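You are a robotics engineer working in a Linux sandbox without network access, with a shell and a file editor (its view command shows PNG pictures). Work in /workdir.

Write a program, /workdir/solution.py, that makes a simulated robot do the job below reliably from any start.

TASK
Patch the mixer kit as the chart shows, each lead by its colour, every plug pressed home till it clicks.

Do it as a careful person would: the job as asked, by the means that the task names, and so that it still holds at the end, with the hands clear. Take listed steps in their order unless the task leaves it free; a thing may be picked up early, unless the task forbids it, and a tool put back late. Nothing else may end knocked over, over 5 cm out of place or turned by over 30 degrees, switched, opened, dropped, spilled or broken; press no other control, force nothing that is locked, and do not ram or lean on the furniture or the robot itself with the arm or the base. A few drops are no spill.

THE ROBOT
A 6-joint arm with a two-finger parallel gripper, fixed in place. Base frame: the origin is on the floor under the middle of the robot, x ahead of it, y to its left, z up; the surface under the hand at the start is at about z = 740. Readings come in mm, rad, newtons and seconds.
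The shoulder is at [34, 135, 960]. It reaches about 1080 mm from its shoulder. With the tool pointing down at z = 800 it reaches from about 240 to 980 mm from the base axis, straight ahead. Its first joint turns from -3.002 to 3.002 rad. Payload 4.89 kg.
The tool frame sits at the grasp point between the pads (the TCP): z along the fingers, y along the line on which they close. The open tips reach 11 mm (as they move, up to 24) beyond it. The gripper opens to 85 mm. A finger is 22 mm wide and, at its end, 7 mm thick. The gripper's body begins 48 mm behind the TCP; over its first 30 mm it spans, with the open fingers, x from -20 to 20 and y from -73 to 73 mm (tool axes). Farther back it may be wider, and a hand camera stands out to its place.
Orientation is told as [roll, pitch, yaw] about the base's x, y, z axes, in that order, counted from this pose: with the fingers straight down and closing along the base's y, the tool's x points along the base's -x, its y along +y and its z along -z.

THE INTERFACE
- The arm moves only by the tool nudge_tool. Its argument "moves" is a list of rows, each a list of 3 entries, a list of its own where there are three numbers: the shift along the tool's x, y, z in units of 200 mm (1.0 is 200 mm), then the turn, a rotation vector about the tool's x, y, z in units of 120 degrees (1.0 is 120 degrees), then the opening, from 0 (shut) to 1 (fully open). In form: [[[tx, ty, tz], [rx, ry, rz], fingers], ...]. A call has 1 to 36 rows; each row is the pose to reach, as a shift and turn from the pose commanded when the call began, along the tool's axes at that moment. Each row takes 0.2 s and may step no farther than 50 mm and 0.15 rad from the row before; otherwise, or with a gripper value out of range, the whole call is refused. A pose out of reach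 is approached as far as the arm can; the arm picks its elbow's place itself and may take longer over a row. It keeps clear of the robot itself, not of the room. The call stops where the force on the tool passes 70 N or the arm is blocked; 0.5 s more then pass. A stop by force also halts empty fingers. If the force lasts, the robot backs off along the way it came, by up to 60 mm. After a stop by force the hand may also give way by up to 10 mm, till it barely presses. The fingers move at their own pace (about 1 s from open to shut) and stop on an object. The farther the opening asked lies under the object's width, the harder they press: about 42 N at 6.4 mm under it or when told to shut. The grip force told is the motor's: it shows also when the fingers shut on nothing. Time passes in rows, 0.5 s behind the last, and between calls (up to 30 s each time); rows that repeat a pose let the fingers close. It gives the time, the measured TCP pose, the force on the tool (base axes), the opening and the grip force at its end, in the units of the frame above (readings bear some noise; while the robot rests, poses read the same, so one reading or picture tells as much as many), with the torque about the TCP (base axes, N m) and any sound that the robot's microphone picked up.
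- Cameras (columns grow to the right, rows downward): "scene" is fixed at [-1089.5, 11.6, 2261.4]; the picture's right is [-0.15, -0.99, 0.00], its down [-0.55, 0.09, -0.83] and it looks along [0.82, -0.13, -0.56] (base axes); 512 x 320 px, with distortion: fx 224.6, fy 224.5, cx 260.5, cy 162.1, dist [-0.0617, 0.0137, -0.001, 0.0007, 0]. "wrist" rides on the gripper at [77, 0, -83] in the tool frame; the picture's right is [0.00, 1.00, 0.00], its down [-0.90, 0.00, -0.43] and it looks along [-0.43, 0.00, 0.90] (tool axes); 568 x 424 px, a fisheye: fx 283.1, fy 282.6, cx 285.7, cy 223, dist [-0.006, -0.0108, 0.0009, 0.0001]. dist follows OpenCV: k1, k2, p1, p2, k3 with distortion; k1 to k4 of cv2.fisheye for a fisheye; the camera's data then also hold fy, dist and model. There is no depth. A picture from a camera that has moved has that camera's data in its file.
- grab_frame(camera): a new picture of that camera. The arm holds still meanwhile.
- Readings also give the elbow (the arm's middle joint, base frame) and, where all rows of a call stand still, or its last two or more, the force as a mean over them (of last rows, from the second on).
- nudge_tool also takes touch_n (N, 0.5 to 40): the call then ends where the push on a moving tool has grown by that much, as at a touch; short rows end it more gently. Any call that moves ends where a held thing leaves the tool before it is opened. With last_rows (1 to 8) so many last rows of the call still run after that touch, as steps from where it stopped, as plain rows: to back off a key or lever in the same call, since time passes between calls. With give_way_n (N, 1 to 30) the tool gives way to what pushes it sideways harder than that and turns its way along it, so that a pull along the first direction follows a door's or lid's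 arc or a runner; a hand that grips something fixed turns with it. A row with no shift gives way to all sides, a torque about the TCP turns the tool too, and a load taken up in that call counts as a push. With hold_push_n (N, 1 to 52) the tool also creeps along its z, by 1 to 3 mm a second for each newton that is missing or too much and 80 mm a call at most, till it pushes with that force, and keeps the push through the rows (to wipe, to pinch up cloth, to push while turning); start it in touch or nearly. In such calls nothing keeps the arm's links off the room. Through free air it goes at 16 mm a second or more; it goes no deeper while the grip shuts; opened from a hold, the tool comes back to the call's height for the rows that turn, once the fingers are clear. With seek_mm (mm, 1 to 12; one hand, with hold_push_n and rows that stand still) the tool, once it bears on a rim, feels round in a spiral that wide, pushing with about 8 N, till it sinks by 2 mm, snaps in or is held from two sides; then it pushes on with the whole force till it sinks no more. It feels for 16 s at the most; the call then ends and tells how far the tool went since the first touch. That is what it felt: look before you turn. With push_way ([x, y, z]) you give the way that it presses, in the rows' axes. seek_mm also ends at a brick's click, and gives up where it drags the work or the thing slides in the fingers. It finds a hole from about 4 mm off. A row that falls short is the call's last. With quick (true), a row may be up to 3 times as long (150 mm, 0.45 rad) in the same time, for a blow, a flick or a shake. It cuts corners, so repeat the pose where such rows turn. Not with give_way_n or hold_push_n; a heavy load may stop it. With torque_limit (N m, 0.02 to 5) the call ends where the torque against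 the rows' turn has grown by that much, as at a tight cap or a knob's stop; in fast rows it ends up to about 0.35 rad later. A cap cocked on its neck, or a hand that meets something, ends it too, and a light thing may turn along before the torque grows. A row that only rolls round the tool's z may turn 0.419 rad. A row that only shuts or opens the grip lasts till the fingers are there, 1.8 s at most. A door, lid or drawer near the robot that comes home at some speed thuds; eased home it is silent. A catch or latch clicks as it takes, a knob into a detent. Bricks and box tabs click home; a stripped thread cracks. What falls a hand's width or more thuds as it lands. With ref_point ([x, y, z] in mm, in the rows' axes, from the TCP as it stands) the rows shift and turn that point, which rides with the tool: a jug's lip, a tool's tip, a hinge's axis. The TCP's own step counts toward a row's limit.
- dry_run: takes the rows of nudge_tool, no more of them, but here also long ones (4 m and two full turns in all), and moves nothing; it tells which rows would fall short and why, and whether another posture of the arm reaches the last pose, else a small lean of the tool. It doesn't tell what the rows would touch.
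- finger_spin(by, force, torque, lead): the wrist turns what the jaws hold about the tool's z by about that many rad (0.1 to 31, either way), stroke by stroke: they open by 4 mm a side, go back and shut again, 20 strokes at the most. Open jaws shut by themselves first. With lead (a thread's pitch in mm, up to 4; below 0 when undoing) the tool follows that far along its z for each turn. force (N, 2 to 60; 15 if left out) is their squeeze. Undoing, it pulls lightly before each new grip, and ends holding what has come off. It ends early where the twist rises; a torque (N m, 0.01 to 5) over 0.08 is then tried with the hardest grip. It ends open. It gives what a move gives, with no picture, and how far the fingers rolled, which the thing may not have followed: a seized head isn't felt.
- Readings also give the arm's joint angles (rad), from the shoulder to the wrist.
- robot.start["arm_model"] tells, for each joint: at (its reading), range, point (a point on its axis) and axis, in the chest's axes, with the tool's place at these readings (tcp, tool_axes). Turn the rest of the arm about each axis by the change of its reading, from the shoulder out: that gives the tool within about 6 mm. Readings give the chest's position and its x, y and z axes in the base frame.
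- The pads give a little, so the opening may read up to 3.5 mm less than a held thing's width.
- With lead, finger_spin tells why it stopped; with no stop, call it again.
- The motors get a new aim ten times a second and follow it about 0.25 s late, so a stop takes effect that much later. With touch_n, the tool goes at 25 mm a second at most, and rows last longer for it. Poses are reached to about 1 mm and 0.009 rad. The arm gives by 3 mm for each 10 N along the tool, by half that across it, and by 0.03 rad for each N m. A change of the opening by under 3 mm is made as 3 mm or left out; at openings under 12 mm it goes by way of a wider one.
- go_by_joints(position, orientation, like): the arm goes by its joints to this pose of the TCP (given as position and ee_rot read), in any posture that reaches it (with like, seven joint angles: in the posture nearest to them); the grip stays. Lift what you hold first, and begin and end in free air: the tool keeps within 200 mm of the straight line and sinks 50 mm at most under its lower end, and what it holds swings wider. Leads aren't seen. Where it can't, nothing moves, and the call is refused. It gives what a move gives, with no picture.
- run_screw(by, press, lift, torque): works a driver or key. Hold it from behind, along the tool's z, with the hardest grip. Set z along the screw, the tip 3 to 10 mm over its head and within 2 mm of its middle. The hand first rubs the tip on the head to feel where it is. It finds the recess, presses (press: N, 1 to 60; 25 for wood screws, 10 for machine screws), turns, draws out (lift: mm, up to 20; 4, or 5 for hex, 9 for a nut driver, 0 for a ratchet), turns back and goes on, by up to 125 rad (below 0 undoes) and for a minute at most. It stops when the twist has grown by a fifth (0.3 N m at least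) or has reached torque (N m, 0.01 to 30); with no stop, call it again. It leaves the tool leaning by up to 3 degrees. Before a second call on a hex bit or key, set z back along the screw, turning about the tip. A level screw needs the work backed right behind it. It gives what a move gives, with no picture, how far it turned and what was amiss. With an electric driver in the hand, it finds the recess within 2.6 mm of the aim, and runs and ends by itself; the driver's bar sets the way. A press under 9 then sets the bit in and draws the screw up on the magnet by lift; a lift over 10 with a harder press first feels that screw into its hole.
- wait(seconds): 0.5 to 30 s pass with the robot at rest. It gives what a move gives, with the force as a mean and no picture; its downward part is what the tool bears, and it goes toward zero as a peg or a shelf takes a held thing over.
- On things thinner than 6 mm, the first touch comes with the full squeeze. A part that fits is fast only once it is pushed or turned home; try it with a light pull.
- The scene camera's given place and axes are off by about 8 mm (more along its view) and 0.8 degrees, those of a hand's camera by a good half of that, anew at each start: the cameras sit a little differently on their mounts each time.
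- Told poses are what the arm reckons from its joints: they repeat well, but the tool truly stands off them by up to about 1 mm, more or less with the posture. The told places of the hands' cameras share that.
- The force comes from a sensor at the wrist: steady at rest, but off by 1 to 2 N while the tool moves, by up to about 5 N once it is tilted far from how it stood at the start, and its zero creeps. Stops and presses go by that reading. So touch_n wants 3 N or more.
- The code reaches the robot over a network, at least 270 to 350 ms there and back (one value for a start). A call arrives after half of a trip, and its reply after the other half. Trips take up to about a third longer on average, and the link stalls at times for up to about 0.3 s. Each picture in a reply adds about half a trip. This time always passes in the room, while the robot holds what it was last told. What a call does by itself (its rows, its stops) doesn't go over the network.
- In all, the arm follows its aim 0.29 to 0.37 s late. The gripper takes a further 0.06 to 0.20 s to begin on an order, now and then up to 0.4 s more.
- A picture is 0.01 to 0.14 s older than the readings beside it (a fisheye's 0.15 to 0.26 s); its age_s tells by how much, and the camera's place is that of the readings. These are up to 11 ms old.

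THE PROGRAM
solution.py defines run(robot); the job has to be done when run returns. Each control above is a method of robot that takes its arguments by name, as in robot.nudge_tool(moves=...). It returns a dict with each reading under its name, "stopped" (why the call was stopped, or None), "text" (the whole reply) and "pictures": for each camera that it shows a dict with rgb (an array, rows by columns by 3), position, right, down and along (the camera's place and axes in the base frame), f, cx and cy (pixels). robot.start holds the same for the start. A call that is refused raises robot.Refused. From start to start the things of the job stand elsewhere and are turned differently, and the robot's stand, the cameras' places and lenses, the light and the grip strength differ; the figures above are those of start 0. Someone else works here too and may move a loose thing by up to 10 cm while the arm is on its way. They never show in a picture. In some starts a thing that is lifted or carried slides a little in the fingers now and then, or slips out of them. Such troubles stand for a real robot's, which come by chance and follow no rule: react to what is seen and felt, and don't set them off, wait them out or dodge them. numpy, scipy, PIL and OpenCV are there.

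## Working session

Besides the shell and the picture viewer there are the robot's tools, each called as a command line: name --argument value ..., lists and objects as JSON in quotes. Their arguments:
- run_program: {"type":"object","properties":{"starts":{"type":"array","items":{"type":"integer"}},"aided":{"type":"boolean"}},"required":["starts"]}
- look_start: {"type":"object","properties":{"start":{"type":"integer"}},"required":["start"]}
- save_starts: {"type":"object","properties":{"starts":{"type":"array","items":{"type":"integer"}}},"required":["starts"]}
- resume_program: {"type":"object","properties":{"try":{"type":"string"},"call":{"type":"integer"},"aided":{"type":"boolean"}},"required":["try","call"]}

Start 0 reads:
time: 0.0
position: [582.4, 238.3, 1034.7]
ee_rot: [0.002, 0.0, 0.002]
wrist_force: [0.0, 0.0, 0.0]
ft_torque: [0.0, 0.0, 0.0]
finger_gap: 85.1
grasp_force: 0.0
joint angles: [0.192, 0.188, 0.0, 1.642, 1.831, 1.569, 0.19]
elbow: [136.9, 21.9, 1377.0]
chest position: [0.2, 0.1, 959.9]
chest axes: [[1.0, 0.0, 0.0], [0.0, 1.0, 0.0], [0.0, 0.0, 1.0]]
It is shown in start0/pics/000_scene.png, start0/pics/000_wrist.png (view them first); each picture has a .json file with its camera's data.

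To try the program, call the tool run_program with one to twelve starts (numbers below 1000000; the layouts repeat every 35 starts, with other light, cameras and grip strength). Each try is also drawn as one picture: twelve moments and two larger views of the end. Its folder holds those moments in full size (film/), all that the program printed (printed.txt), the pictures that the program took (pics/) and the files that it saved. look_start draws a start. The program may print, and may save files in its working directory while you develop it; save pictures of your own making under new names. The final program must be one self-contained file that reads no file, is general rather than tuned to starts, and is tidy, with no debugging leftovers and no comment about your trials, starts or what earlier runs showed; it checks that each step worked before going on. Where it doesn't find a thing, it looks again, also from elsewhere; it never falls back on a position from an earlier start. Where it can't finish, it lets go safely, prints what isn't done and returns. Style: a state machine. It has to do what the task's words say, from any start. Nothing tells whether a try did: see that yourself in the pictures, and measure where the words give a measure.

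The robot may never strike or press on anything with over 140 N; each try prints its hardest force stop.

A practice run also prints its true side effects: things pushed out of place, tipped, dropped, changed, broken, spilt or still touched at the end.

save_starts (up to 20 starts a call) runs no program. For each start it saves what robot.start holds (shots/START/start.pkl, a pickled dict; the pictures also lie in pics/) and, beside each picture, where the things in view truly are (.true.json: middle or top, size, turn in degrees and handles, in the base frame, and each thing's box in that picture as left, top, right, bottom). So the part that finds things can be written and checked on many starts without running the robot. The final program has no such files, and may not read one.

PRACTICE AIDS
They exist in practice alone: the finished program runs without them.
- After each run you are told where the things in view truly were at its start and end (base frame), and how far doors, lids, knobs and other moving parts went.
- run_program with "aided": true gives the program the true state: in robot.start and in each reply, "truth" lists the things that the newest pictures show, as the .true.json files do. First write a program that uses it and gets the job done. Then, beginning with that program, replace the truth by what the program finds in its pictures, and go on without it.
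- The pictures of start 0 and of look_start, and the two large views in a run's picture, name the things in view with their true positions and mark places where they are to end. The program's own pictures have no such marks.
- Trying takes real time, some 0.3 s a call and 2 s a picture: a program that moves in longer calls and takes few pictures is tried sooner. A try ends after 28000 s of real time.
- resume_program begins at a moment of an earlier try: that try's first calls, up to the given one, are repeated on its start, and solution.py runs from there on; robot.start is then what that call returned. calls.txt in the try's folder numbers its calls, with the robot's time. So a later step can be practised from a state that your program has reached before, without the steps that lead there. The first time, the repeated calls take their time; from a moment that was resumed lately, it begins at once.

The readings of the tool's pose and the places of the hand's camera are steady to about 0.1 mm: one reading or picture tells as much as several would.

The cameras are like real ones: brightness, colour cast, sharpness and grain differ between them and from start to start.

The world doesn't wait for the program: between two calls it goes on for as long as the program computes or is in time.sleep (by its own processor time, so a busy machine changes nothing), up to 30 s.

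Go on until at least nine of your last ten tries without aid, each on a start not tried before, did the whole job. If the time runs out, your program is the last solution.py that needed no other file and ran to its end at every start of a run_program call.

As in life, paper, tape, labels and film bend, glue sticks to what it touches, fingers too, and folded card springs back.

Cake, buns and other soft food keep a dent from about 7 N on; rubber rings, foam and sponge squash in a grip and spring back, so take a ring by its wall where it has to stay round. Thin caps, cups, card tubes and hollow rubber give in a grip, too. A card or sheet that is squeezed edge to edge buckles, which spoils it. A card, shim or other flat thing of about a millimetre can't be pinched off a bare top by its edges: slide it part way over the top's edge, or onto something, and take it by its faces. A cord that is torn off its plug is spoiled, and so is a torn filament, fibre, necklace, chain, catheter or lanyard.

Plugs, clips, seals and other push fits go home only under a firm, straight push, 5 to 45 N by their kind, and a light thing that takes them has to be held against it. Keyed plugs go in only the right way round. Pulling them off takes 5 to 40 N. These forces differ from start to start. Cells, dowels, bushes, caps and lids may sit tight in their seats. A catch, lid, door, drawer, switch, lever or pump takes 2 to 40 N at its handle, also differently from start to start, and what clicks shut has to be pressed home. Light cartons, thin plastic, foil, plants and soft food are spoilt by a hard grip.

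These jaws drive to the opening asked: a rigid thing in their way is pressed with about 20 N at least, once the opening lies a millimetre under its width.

```bash
cd /workdir; ls -laR . | head -50; cat start0/pics/*.json; nproc; free -g; python3 -c "import cv2,scipy,numpy,sys;print(cv2.__version__,scipy.__version__,numpy.__version__,sys.version)"
```

```text
.:
total 16
drwxr-xr-x  4 agent agent 4096 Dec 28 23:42 .
drwxr-xr-x 22 root  root  4096 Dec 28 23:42 ..
drwxr-xr-x  2 agent agent 4096 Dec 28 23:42 pics
drwxr-xr-x  3 agent agent 4096 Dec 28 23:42 start0

./pics:
total 8
drwxr-xr-x 2 agent agent 4096 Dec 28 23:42 .
drwxr-xr-x 4 agent agent 4096 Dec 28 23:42 ..

./start0:
total 12
drwxr-xr-x 3 agent agent 4096 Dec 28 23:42 .
drwxr-xr-x 4 agent agent 4096 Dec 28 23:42 ..
drwxr-xr-x 2 agent agent 4096 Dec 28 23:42 pics

./start0/pics:
total 644
drwxr-xr-x 2 agent agent   4096 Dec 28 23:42 .
drwxr-xr-x 3 agent agent   4096 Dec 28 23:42 ..
-rw-r--r-- 1 agent agent    276 Jan  1  1970 000_scene.json
-rw-r--r-- 1 agent agent 286403 Jan  1  1970 000_scene.png
-rw-r--r-- 1 agent agent    268 Jan  1  1970 000_wrist.json
-rw-r--r-- 1 agent agent 352987 Jan  1  1970 000_wrist.png
{"position": [-1089.5, 11.6, 2261.4], "right": [-0.1534, -0.9882, 0.0], "down": [-0.5491, 0.0853, -0.8314], "along": [0.8215, -0.1275, -0.5557], "f": 224.6, "cx": 260.5, "cy": 162.1, "fy": 224.5, "dist": [-0.0617, 0.0137, -0.001, 0.0007, 0], "model": "radial", "age_s": 0.124}{"position": [504.3, 238.2, 1117.0], "right": [-0.0006, 1.0, 0.0002], "down": [0.9023, 0.0005, 0.4313], "along": [0.4313, 0.0005, -0.9023], "f": 283.1, "cx": 285.7, "cy": 223.0, "fy": 282.6, "dist": [-0.006, -0.0108, 0.0009, 0.0001], "model": "fisheye", "age_s": 0.22}2
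               total        used        free      shared  buff/cache   available
Mem:               3           0           3           0           0           3
Swap:              0           0           0
4.12.0 1.16.1 2.3.5 3.13.15 (main, Aug  5 2026, 12:25:43) [GCC 15.3.0]
```

View /workdir/start0/pics/000_scene.png

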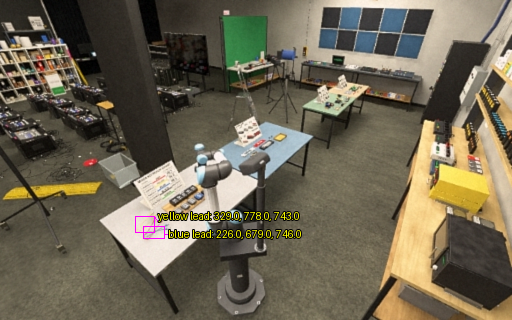

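View /workdir/start0/pics/000_wrist.png

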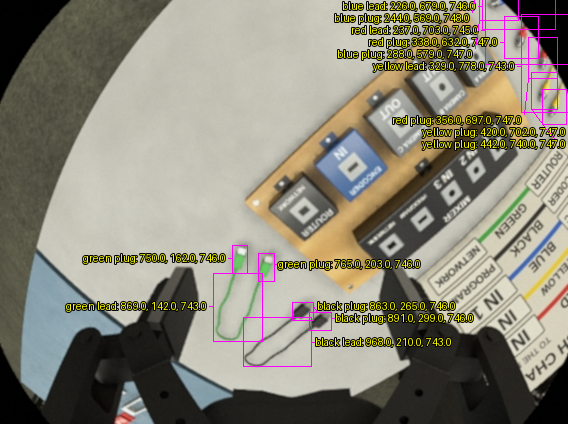

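save_starts --starts '[0,1,2,3,4,5,6,7,8,9,10,11,12,13,14,15,16,17,18,19]'

```text
shots/0: start.pkl, pics/000_scene.true.json, pics/000_wrist.true.json
shots/1: start.pkl, pics/000_scene.true.json, pics/000_wrist.true.json
shots/2: start.pkl, pics/000_scene.true.json, pics/000_wrist.true.json
shots/3: start.pkl, pics/000_scene.true.json, pics/000_wrist.true.json
shots/4: start.pkl, pics/000_scene.true.json, pics/000_wrist.true.json
shots/5: start.pkl, pics/000_scene.true.json, pics/000_wrist.true.json
shots/6: start.pkl, pics/000_scene.true.json, pics/000_wrist.true.json
shots/7: start.pkl, pics/000_scene.true.json, pics/000_wrist.true.json
shots/8: start.pkl, pics/000_scene.true.json, pics/000_wrist.true.json
shots/9: start.pkl, pics/000_scene.true.json, pics/000_wrist.true.json
shots/10: start.pkl, pics/000_scene.true.json, pics/000_wrist.true.json
shots/11: start.pkl, pics/000_scene.true.json, pics/000_wrist.true.json
shots/12: start.pkl, pics/000_scene.true.json, pics/000_wrist.true.json
shots/13: start.pkl, pics/000_scene.true.json, pics/000_wrist.true.json
shots/14: start.pkl, pics/000_scene.true.json, pics/000_wrist.true.json
shots/15: start.pkl, pics/000_scene.true.json, pics/000_wrist.true.json
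shots/16: start.pkl, pics/000_scene.true.json, pics/000_wrist.true.json
shots/17: start.pkl, pics/000_scene.true.json, pics/000_wrist.true.json
shots/18: start.pkl, pics/000_scene.true.json, pics/000_wrist.true.json
shots/19: start.pkl, pics/000_scene.true.json, pics/000_wrist.true.json
```

look_start --start 1

```text
time: 0.0
position: [87.5, 561.5, 1045.7]
ee_rot: [0.0, 0.0, 0.0]
wrist_force: [0.0, 0.0, 0.0]
ft_torque: [0.0, 0.0, 0.0]
finger_gap: 85.3
grasp_force: 0.0
joint angles: [1.281, 0.154, 0.0, 1.655, 1.808, 1.571, 1.281]
elbow: [72.1, 64.2, 1380.0]
chest position: [-0.1, -0.0, 960.1]
chest axes: [[1.0, 0.0, 0.0], [0.0, 1.0, 0.0], [0.0, 0.0, 1.0]]
pictures: runs/002_start1/pics/000_scene.png, runs/002_start1/pics/000_wrist.png
```

save_starts --starts '[20,21,22,23,24,25,26,27,28,29,30,31,32,33,34]'

```text
shots/20: start.pkl, pics/000_scene.true.json, pics/000_wrist.true.json
shots/21: start.pkl, pics/000_scene.true.json, pics/000_wrist.true.json
shots/22: start.pkl, pics/000_scene.true.json, pics/000_wrist.true.json
shots/23: start.pkl, pics/000_scene.true.json, pics/000_wrist.true.json
shots/24: start.pkl, pics/000_scene.true.json, pics/000_wrist.true.json
shots/25: start.pkl, pics/000_scene.true.json, pics/000_wrist.true.json
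shots/26: start.pkl, pics/000_scene.true.json, pics/000_wrist.true.json
shots/27: start.pkl, pics/000_scene.true.json, pics/000_wrist.true.json
shots/28: start.pkl, pics/000_scene.true.json, pics/000_wrist.true.json
shots/29: start.pkl, pics/000_scene.true.json, pics/000_wrist.true.json
shots/30: start.pkl, pics/000_scene.true.json, pics/000_wrist.true.json
shots/31: start.pkl, pics/000_scene.true.json, pics/000_wrist.true.json
shots/32: start.pkl, pics/000_scene.true.json, pics/000_wrist.true.json
shots/33: start.pkl, pics/000_scene.true.json, pics/000_wrist.true.json
shots/34: start.pkl, pics/000_scene.true.json, pics/000_wrist.true.json
```

```bash
cd /workdir; ls shots/0 shots/0/pics; cat shots/0/pics/*.true.json; python3 -c "
import pickle
d=pickle.load(open('shots/0/start.pkl','rb'))
for k,v in d.items():
    if k!='pictures': print(k,repr(v))
for c,p in d['pictures'].items():
    print(c,{k:(v if k!='rgb' else v.shape) for k,v in p.items()})
"
```

```text
shots/0:
pics
start.pkl

shots/0/pics:
000_scene.json
000_scene.png
000_scene.true.json
000_wrist.json
000_wrist.png
000_wrist.true.json
{"time_s": 0.0, "things": [{"name": "red lead", "centre": [237.0, 703.0, 745.0], "corners": [[334.0, 703.0, 747.0], [171.0, 744.0, 747.0], [159.0, 710.0, 742.0], [317.0, 642.0, 748.0]], "top_z": 748.0}, {"name": "red plug", "centre": [338.0, 632.0, 747.0], "size": [14.0, 14.0, 50.0], "yaw": -116.0, "tilt": 89, "foot_top_z": [739.0, 756.0]}, {"name": "red plug", "centre": [356.0, 697.0, 747.0], "size": [14.0, 14.0, 50.0], "yaw": -105.0, "tilt": 90, "foot_top_z": [739.0, 755.0]}, {"name": "yellow lead", "centre": [329.0, 778.0, 743.0], "corners": [[422.0, 751.0, 747.0], [269.0, 834.0, 742.0], [254.0, 802.0, 742.0], [400.0, 713.0, 747.0]], "top_z": 747.0, "box": [135, 216, 154, 232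]}, {"name": "yellow plug", "centre": [420.0, 702.0, 747.0], "size": [14.0, 14.0, 50.0], "yaw": -119.0, "tilt": 90, "foot_top_z": [740.0, 754.0]}, {"name": "yellow plug", "centre": [442.0, 740.0, 747.0], "size": [14.0, 14.0, 50.0], "yaw": -119.0, "tilt": 90, "foot_top_z": [740.0, 755.0]}, {"name": "blue lead", "centre": [226.0, 679.0, 746.0], "corners": [[209.0, 757.0, 742.0], [183.0, 740.0, 744.0], [243.0, 592.0, 746.0], [275.0, 598.0, 747.0]], "top_z": 751.0, "box": [143, 226, 164, 238]}, {"name": "blue plug", "centre": [244.0, 569.0, 748.0], "size": [14.0, 14.0, 50.0], "yaw": 2.0, "tilt": 96, "foot_top_z": [738.0, 759.0]}, {"name": "blue plug", "centre": [288.0, 579.0, 747.0], "size": [14.0, 14.0, 50.0], "yaw": 36.0, "tilt": 90, "foot_top_z": [739.0, 755.0]}, {"name": "black lead", "centre": [968.0, 210.0, 743.0], "corners": [[1042.0, 175.0, 742.0], [908.0, 285.0, 746.0], [881.0, 251.0, 746.0], [1019.0, 148.0, 742.0]], "top_z": 746.0}, {"name": "black plug", "centre": [863.0, 265.0, 746.0], "size": [20.0, 12.0, 49.0], "yaw": 52.0, "tilt": 90, "foot_top_z": [740.0, 752.0]}, {"name": "black plug", "centre": [891.0, 299.0, 746.0], "size": [20.0, 12.0, 49.0], "yaw": 52.0, "tilt": 90, "foot_top_z": [740.0, 752.0]}, {"name": "green lead", "centre": [869.0, 142.0, 743.0], "corners": [[950.0, 132.0, 742.0], [788.0, 195.0, 746.0], [773.0, 154.0, 746.0], [937.0, 100.0, 742.0]], "top_z": 746.0}, {"name": "green plug", "centre": [750.0, 162.0, 746.0], "size": [15.0, 13.0, 53.0], "yaw": 70.0, "tilt": 90, "foot_top_z": [740.0, 753.0]}, {"name": "green plug", "centre": [765.0, 203.0, 746.0], "size": [15.0, 13.0, 53.0], "yaw": 70.0, "tilt": 90, "foot_top_z": [740.0, 753.0]}]}{"time_s": 0.0, "things": [{"name": "red lead", "centre": [237.0, 703.0, 745.0], "corners": [[334.0, 703.0, 747.0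], [171.0, 744.0, 747.0], [159.0, 710.0, 742.0], [317.0, 642.0, 748.0]], "top_z": 748.0, "box": [485, -42, 570, 64]}, {"name": "red plug", "centre": [338.0, 632.0, 747.0], "size": [14.0, 14.0, 50.0], "yaw": -116.0, "tilt": 89, "foot_top_z": [739.0, 756.0], "box": [504, 16, 538, 58]}, {"name": "red plug", "centre": [356.0, 697.0, 747.0], "size": [14.0, 14.0, 50.0], "yaw": -105.0, "tilt": 90, "foot_top_z": [739.0, 755.0], "box": [528, 37, 557, 78]}, {"name": "yellow lead", "centre": [329.0, 778.0, 743.0], "corners": [[422.0, 751.0, 747.0], [269.0, 834.0, 742.0], [254.0, 802.0, 742.0], [400.0, 713.0, 747.0]], "top_z": 747.0, "box": [521, 14, 586, 112]}, {"name": "yellow plug", "centre": [420.0, 702.0, 747.0], "size": [14.0, 14.0, 50.0], "yaw": -119.0, "tilt": 90, "foot_top_z": [740.0, 754.0], "box": [531, 72, 557, 109]}, {"name": "yellow plug", "centre": [442.0, 740.0, 747.0], "size": [14.0, 14.0, 50.0], "yaw": -119.0, "tilt": 90, "foot_top_z": [740.0, 755.0], "box": [542, 89, 566, 124]}, {"name": "blue lead", "centre": [226.0, 679.0, 746.0], "corners": [[209.0, 757.0, 742.0], [183.0, 740.0, 744.0], [243.0, 592.0, 746.0], [275.0, 598.0, 747.0]], "top_z": 751.0, "box": [482, -42, 555, 29]}, {"name": "blue plug", "centre": [244.0, 569.0, 748.0], "size": [14.0, 14.0, 50.0], "yaw": 2.0, "tilt": 96, "foot_top_z": [738.0, 759.0], "box": [476, -33, 506, -11]}, {"name": "blue plug", "centre": [288.0, 579.0, 747.0], "size": [14.0, 14.0, 50.0], "yaw": 36.0, "tilt": 90, "foot_top_z": [739.0, 755.0], "box": [479, -16, 518, 20]}, {"name": "black lead", "centre": [968.0, 210.0, 743.0], "corners": [[1042.0, 175.0, 742.0], [908.0, 285.0, 746.0], [881.0, 251.0, 746.0], [1019.0, 148.0, 742.0]], "top_z": 746.0, "box": [243, 317, 311, 366]}, {"name": "black plug", "centre": [863.0, 265.0, 746.0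], "size": [20.0, 12.0, 49.0], "yaw": 52.0, "tilt": 90, "foot_top_z": [740.0, 752.0], "box": [292, 302, 313, 320]}, {"name": "black plug", "centre": [891.0, 299.0, 746.0], "size": [20.0, 12.0, 49.0], "yaw": 52.0, "tilt": 90, "foot_top_z": [740.0, 752.0], "box": [309, 312, 331, 330]}, {"name": "green lead", "centre": [869.0, 142.0, 743.0], "corners": [[950.0, 132.0, 742.0], [788.0, 195.0, 746.0], [773.0, 154.0, 746.0], [937.0, 100.0, 742.0]], "top_z": 746.0, "box": [213, 273, 262, 341]}, {"name": "green plug", "centre": [750.0, 162.0, 746.0], "size": [15.0, 13.0, 53.0], "yaw": 70.0, "tilt": 90, "foot_top_z": [740.0, 753.0], "box": [232, 245, 247, 273]}, {"name": "green plug", "centre": [765.0, 203.0, 746.0], "size": [15.0, 13.0, 53.0], "yaw": 70.0, "tilt": 90, "foot_top_z": [740.0, 753.0], "box": [258, 253, 274, 281]}]}stopped None
text 'time: 0.0\nposition: [582.4, 238.3, 1034.7]\nee_rot: [0.002, 0.0, 0.002]\nwrist_force: [0.0, 0.0, 0.0]\nft_torque: [0.0, 0.0, 0.0]\nfinger_gap: 85.1\ngrasp_force: 0.0\njoint angles: [0.192, 0.188, 0.0, 1.642, 1.831, 1.569, 0.19]\nelbow: [136.9, 21.9, 1377.0]\nchest position: [0.2, 0.1, 959.9]\nchest axes: [[1.0, 0.0, 0.0], [0.0, 1.0, 0.0], [0.0, 0.0, 1.0]]'
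time 0.0
position [582.4, 238.3, 1034.7]
ee_rot [0.002, 0.0, 0.002]
wrist_force [0.0, 0.0, 0.0]
ft_torque [0.0, 0.0, 0.0]
finger_gap 85.1
grasp_force 0.0
joint angles [0.192, 0.188, 0.0, 1.642, 1.831, 1.569, 0.19]
elbow [136.9, 21.9, 1377.0]
chest position [0.2, 0.1, 959.9]
chest axes [[1.0, 0.0, 0.0], [0.0, 1.0, 0.0], [0.0, 0.0, 1.0]]
arm_model {'at': [0.19181, 0.18815, 0.0, 1.6427, 1.83033, 1.56957, 0.19076], 'range': [[-2.96706, 2.96706], [-1.65806, 1.95477], [0.0, 0.0], [0.03491, 2.86234], [-1.15192, 4.76475], [-2.96706, 2.96706], [-3.05433, 3.05433]], 'point': [[60.0, 0.0, 0.0], [33.7, 135.5, 0.0], [33.7, 135.5, 0.0], [136.7, 22.0, 417.5], [508.6, 94.2, 316.7], [484.4, 218.9, 316.7], [582.5, 238.1, 216.7]], 'axis': [[0.0, 0.0, 1.0], [-0.1906, 0.9817, 0.0], [0.0, 0.0, 0.0], [-0.1906, 0.9817, 0.0], [0.1906, -0.9817, 0.0], [-0.9817, -0.1906, 0.0004], [-0.0006, 0.0011, -1.0]], 'slides': [False, False, False, False, False, False, False], 'tcp': [582.4, 238.3, 74.6], 'tool_axes': [[-1.0, -0.0011, 0.0006], [-0.0011, 1.0, 0.0011], [-0.0006, 0.0011, -1.0]]}
scene {'position': array([-1089.5,    11.6,  2261.4]), 'right': array([-0.1534, -0.9882,  0.    ]), 'down': array([-0.5491,  0.0853, -0.8314]), 'along': array([ 0.8215, -0.1275, -0.5557]), 'f': 224.6, 'cx': 260.5, 'cy': 162.1, 'fy': 224.5, 'dist': array([-0.0617,  0.0137, -0.001 ,  0.0007,  0.    ]), 'model': 'radial', 'age_s': 0.124, 'rgb': (320, 512, 3)}
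wrist {'position': array([ 504.3,  238.2, 1117. ]), 'right': array([-6.e-04,  1.e+00,  2.e-04]), 'down': array([9.023e-01, 5.000e-04, 4.313e-01]), 'along': array([ 4.313e-01,  5.000e-04, -9.023e-01]), 'f': 283.1, 'cx': 285.7, 'cy': 223.0, 'fy': 282.6, 'dist': array([-0.006 , -0.0108,  0.0009,  0.0001]), 'model': 'fisheye', 'age_s': 0.22, 'rgb': (424, 568, 3)}
```

View /workdir/runs/002_start1/pics/000_wrist.png

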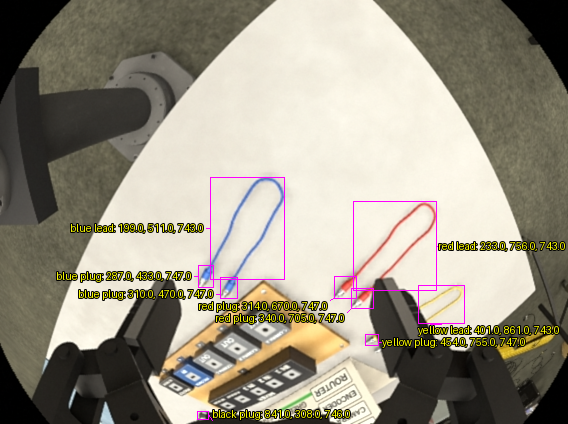

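```bash
cd /workdir; mkdir -p v; cat > mont.py <<'E'
import pickle,cv2,numpy as np
ims=[];sc=[]
for s in range(35):
    d=pickle.load(open(f'shots/{s}/start.pkl','rb'))
    print(s,d['position'],d['ee_rot'],d['joint angles'],d['pictures']['wrist']['rgb'].shape,d['pictures']['wrist']['f'],d['pictures']['scene']['position'],d['pictures']['scene']['f'])
    im=d['pictures']['wrist']['rgb'][:,:,::-1].copy()
    cv2.putText(im,str(s),(5,25),0,0.9,(0,255,255),2)
    ims.append(im)
    im=d['pictures']['scene']['rgb'][:,:,::-1].copy()
    cv2.putText(im,str(s),(5,25),0,0.9,(0,255,255),2)
    sc.append(im)
ims.append(ims[0]*0);sc.append(sc[0]*0)
for k in range(4):
    a=ims[k*9:k*9+9]
    cv2.imwrite(f'v/m{k}.png',np.vstack([np.hstack(a[i*3:i*3+3]) for i in range(3)]))
    a=sc[k*9:k*9+9]
    cv2.imwrite(f'v/s{k}.png',np.vstack([np.hstack(a[i*3:i*3+3]) for i in range(3)]))
E
python3 mont.py
```

```text
0 [582.4, 238.3, 1034.7] [0.002, 0.0, 0.002] [0.192, 0.188, 0.0, 1.642, 1.831, 1.569, 0.19] (424, 568, 3) 283.1 [-1089.5    11.6  2261.4] 224.6
1 [87.5, 561.5, 1045.7] [0.0, 0.0, 0.0] [1.281, 0.154, 0.0, 1.655, 1.808, 1.571, 1.281] (424, 568, 3) 283.1 [-1236.4   543.9  2060.1] 311.7
2 [-52.4, 475.6, 1014.8] [0.0, 0.0, 0.0] [1.525, -0.002, 0.0, 1.904, 1.904, 1.571, 1.525] (424, 568, 3) 283.1 [-1844.    684.1  1815.5] 396.9
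3 [243.1, 383.8, 1064.5] [0.0, 0.0, 0.002] [0.805, -0.195, 0.0, 1.946, 1.752, 1.571, 0.803] (424, 568, 3) 283.1 [-420.9  874.9 1863. ] 199.2
4 [272.8, 529.9, 1014.5] [0.0, -0.002, 0.002] [0.953, 0.194, 0.0, 1.689, 1.883, 1.573, 0.951] (424, 568, 3) 283.1 [-536.5  871.5 1700.4] 237.6
5 [281.4, 421.5, 1031.0] [0.002, 0.0, 0.0] [0.801, -0.045, 0.0, 1.904, 1.861, 1.571, 0.801] (424, 568, 3) 283.1 [ 400.4  647.4 1444.2] 211.9
6 [273.3, 341.9, 1021.5] [0.0, 0.002, 0.002] [0.674, -0.227, 0.0, 2.084, 1.855, 1.571, 0.674] (424, 568, 3) 283.1 [-930.9  900.2 1736.2] 314.4
7 [553.4, 88.3, 1110.1] [0.0, -0.002, 0.0] [-0.094, -0.019, 0.0, 1.674, 1.656, 1.571, -0.093] (424, 568, 3) 283.1 [-2117.    902.8  1951.5] 405.9
8 [632.8, 83.8, 1002.8] [0.0, 0.002, 0.0] [-0.089, 0.222, 0.0, 1.686, 1.908, 1.571, -0.089] (424, 568, 3) 283.1 [-850.5  978.2 2019.3] 267.1
9 [371.4, 444.7, 1105.0] [0.0, 0.0, 0.0] [0.71, 0.084, 0.0, 1.58, 1.663, 1.571, 0.71] (424, 568, 3) 283.1 [ 3978.2 -5556.8  2201.9] 405.9
10 [357.3, 468.3, 1027.0] [0.0, 0.0, 0.002] [0.761, 0.147, 0.0, 1.712, 1.859, 1.571, 0.761] (424, 568, 3) 283.1 [-1693.1   665.2  2043.4] 400.0
11 [156.6, 553.9, 1052.7] [0.001, 0.0, 0.0] [1.157, 0.15, 0.0, 1.641, 1.792, 1.571, 1.159] (424, 568, 3) 283.1 [ 398.1  498.5 1444.2] 227.5
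12 [573.0, 124.9, 1017.4] [0.0, 0.004, 0.0] [-0.017, 0.093, 0.0, 1.798, 1.888, 1.571, -0.017] (424, 568, 3) 283.1 [-978.1  749.9 2293.9] 248.8
13 [439.2, 420.1, 1034.8] [0.002, 0.0, 0.0] [0.597, 0.168, 0.0, 1.667, 1.834, 1.571, 0.597] (424, 568, 3) 283.1 [-834.2  898.  2116.6] 259.3
14 [542.6, 141.6, 1046.1] [0.0, 0.002, 0.0] [0.016, 0.012, 0.0, 1.808, 1.819, 1.571, 0.016] (424, 568, 3) 283.1 [-2007.4   279.   2071.1] 405.9
15 [389.2, 316.6, 1081.4] [0.0, 0.0, 0.0] [0.468, -0.12, 0.0, 1.841, 1.721, 1.571, 0.468] (424, 568, 3) 283.1 [-1288.5   350.7  1976. ] 327.8
16 [77.2, 568.1, 1038.2] [0.0, 0.0, 0.0] [1.302, 0.173, 0.0, 1.653, 1.826, 1.571, 1.302] (424, 568, 3) 283.1 [ 404.8 -640.7 1292.9] 270.3
17 [38.8, 432.1, 1092.1] [0.0, 0.002, 0.0] [1.304, -0.185, 0.0, 1.868, 1.682, 1.569, 1.304] (424, 568, 3) 283.1 [-774.   995.4 1765.6] 305.1
18 [281.9, 342.2, 1006.3] [0.0, 0.0, 0.002] [0.66, -0.202, 0.0, 2.105, 1.902, 1.571, 0.66] (424, 568, 3) 283.1 [-1331.2   -30.9  2234.4] 405.9
19 [145.6, 451.4, 1012.8] [-0.002, 0.0, 0.0] [1.087, -0.072, 0.0, 1.977, 1.904, 1.573, 1.087] (424, 568, 3) 283.1 [ 4162.3 -5460.6  2137.2] 405.9
20 [459.7, 201.0, 1025.5] [0.0, 0.0, 0.0] [0.162, -0.113, 0.0, 1.981, 1.868, 1.571, 0.162] (424, 568, 3) 283.1 [ 397.7  647.4 1444.4] 212.1
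21 [502.4, 253.2, 1026.8] [0.0, 0.0, 0.0] [0.253, 0.04, 0.0, 1.831, 1.871, 1.571, 0.253] (424, 568, 3) 283.1 [-1509.    267.4  1900.7] 311.0
22 [544.4, 128.0, 1017.3] [0.0, 0.0, 0.0] [-0.012, 0.026, 0.0, 1.869, 1.897, 1.571, -0.012] (424, 568, 3) 283.1 [-1185.6    41.3  2153.2] 228.8
23 [420.8, 313.8, 1104.4] [0.002, 0.0, 0.0] [0.431, -0.075, 0.0, 1.742, 1.669, 1.569, 0.431] (424, 568, 3) 283.1 [-1571.4   222.4  2022. ] 302.8
24 [30.5, 476.9, 1018.0] [0.0, 0.0, 0.0] [1.349, -0.03, 0.0, 1.925, 1.895, 1.571, 1.349] (424, 568, 3) 283.1 [ 222.8 -641.8 1448.5] 267.3
25 [83.7, 498.6, 1050.2] [0.0, 0.0, 0.0] [1.251, 0.0, 0.0, 1.81, 1.808, 1.571, 1.251] (424, 568, 3) 283.1 [ 396.6 -492.5 1447.8] 215.7
26 [391.3, 242.5, 1064.7] [0.0, 0.0, 0.0] [0.298, -0.234, 0.0, 1.976, 1.742, 1.571, 0.3] (424, 568, 3) 283.1 [-1496.4   705.5  2292.4] 336.2
27 [419.2, 243.6, 1041.6] [0.0, 0.0, 0.0] [0.283, -0.159, 0.0, 1.977, 1.819, 1.571, 0.283] (424, 568, 3) 283.1 [-1117.4   657.4  1729.6] 357.9
28 [62.4, 533.8, 1028.8] [0.0, 0.0, 0.0] [1.312, 0.096, 0.0, 1.765, 1.861, 1.571, 1.312] (424, 568, 3) 283.1 [-1486.1   819.1  2183.5] 347.3
29 [546.4, 123.7, 1058.7] [-0.002, -0.002, 0.0] [-0.021, 0.002, 0.0, 1.787, 1.789, 1.573, -0.021] (424, 568, 3) 283.1 [-1016.4   812.6  1930.5] 295.5
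30 [491.9, -235.4, 1020.3] [-0.001, 0.0, 0.0] [-0.775, 0.002, 0.0, 1.888, 1.89, 1.573, -0.775] (424, 568, 3) 283.1 [-885.8 2184.5 2090.3] 405.9
31 [560.5, -4.1, 1100.4] [0.0, 0.0, 0.0] [-0.279, -0.017, 0.0, 1.698, 1.681, 1.571, -0.279] (424, 568, 3) 283.1 [-1238.7   859.7  2021.2] 405.9
32 [231.4, 562.7, 1074.5] [0.0, 0.0, 0.0] [1.045, 0.202, 0.0, 1.522, 1.724, 1.571, 1.045] (424, 568, 3) 283.1 [ 407.4 -492.8 1452.5] 198.5
33 [328.2, 367.9, 1006.6] [-0.002, 0.0, 0.0] [0.642, -0.077, 0.0, 1.998, 1.922, 1.571, 0.642] (424, 568, 3) 283.1 [-648.4  576.1 1704.1] 261.0
34 [472.8, 224.5, 1105.3] [0.0, 0.0, 0.0] [0.209, -0.094, 0.0, 1.756, 1.663, 1.571, 0.208] (424, 568, 3) 283.1 [-1954.6  1087.1  2106.9] 405.9
```

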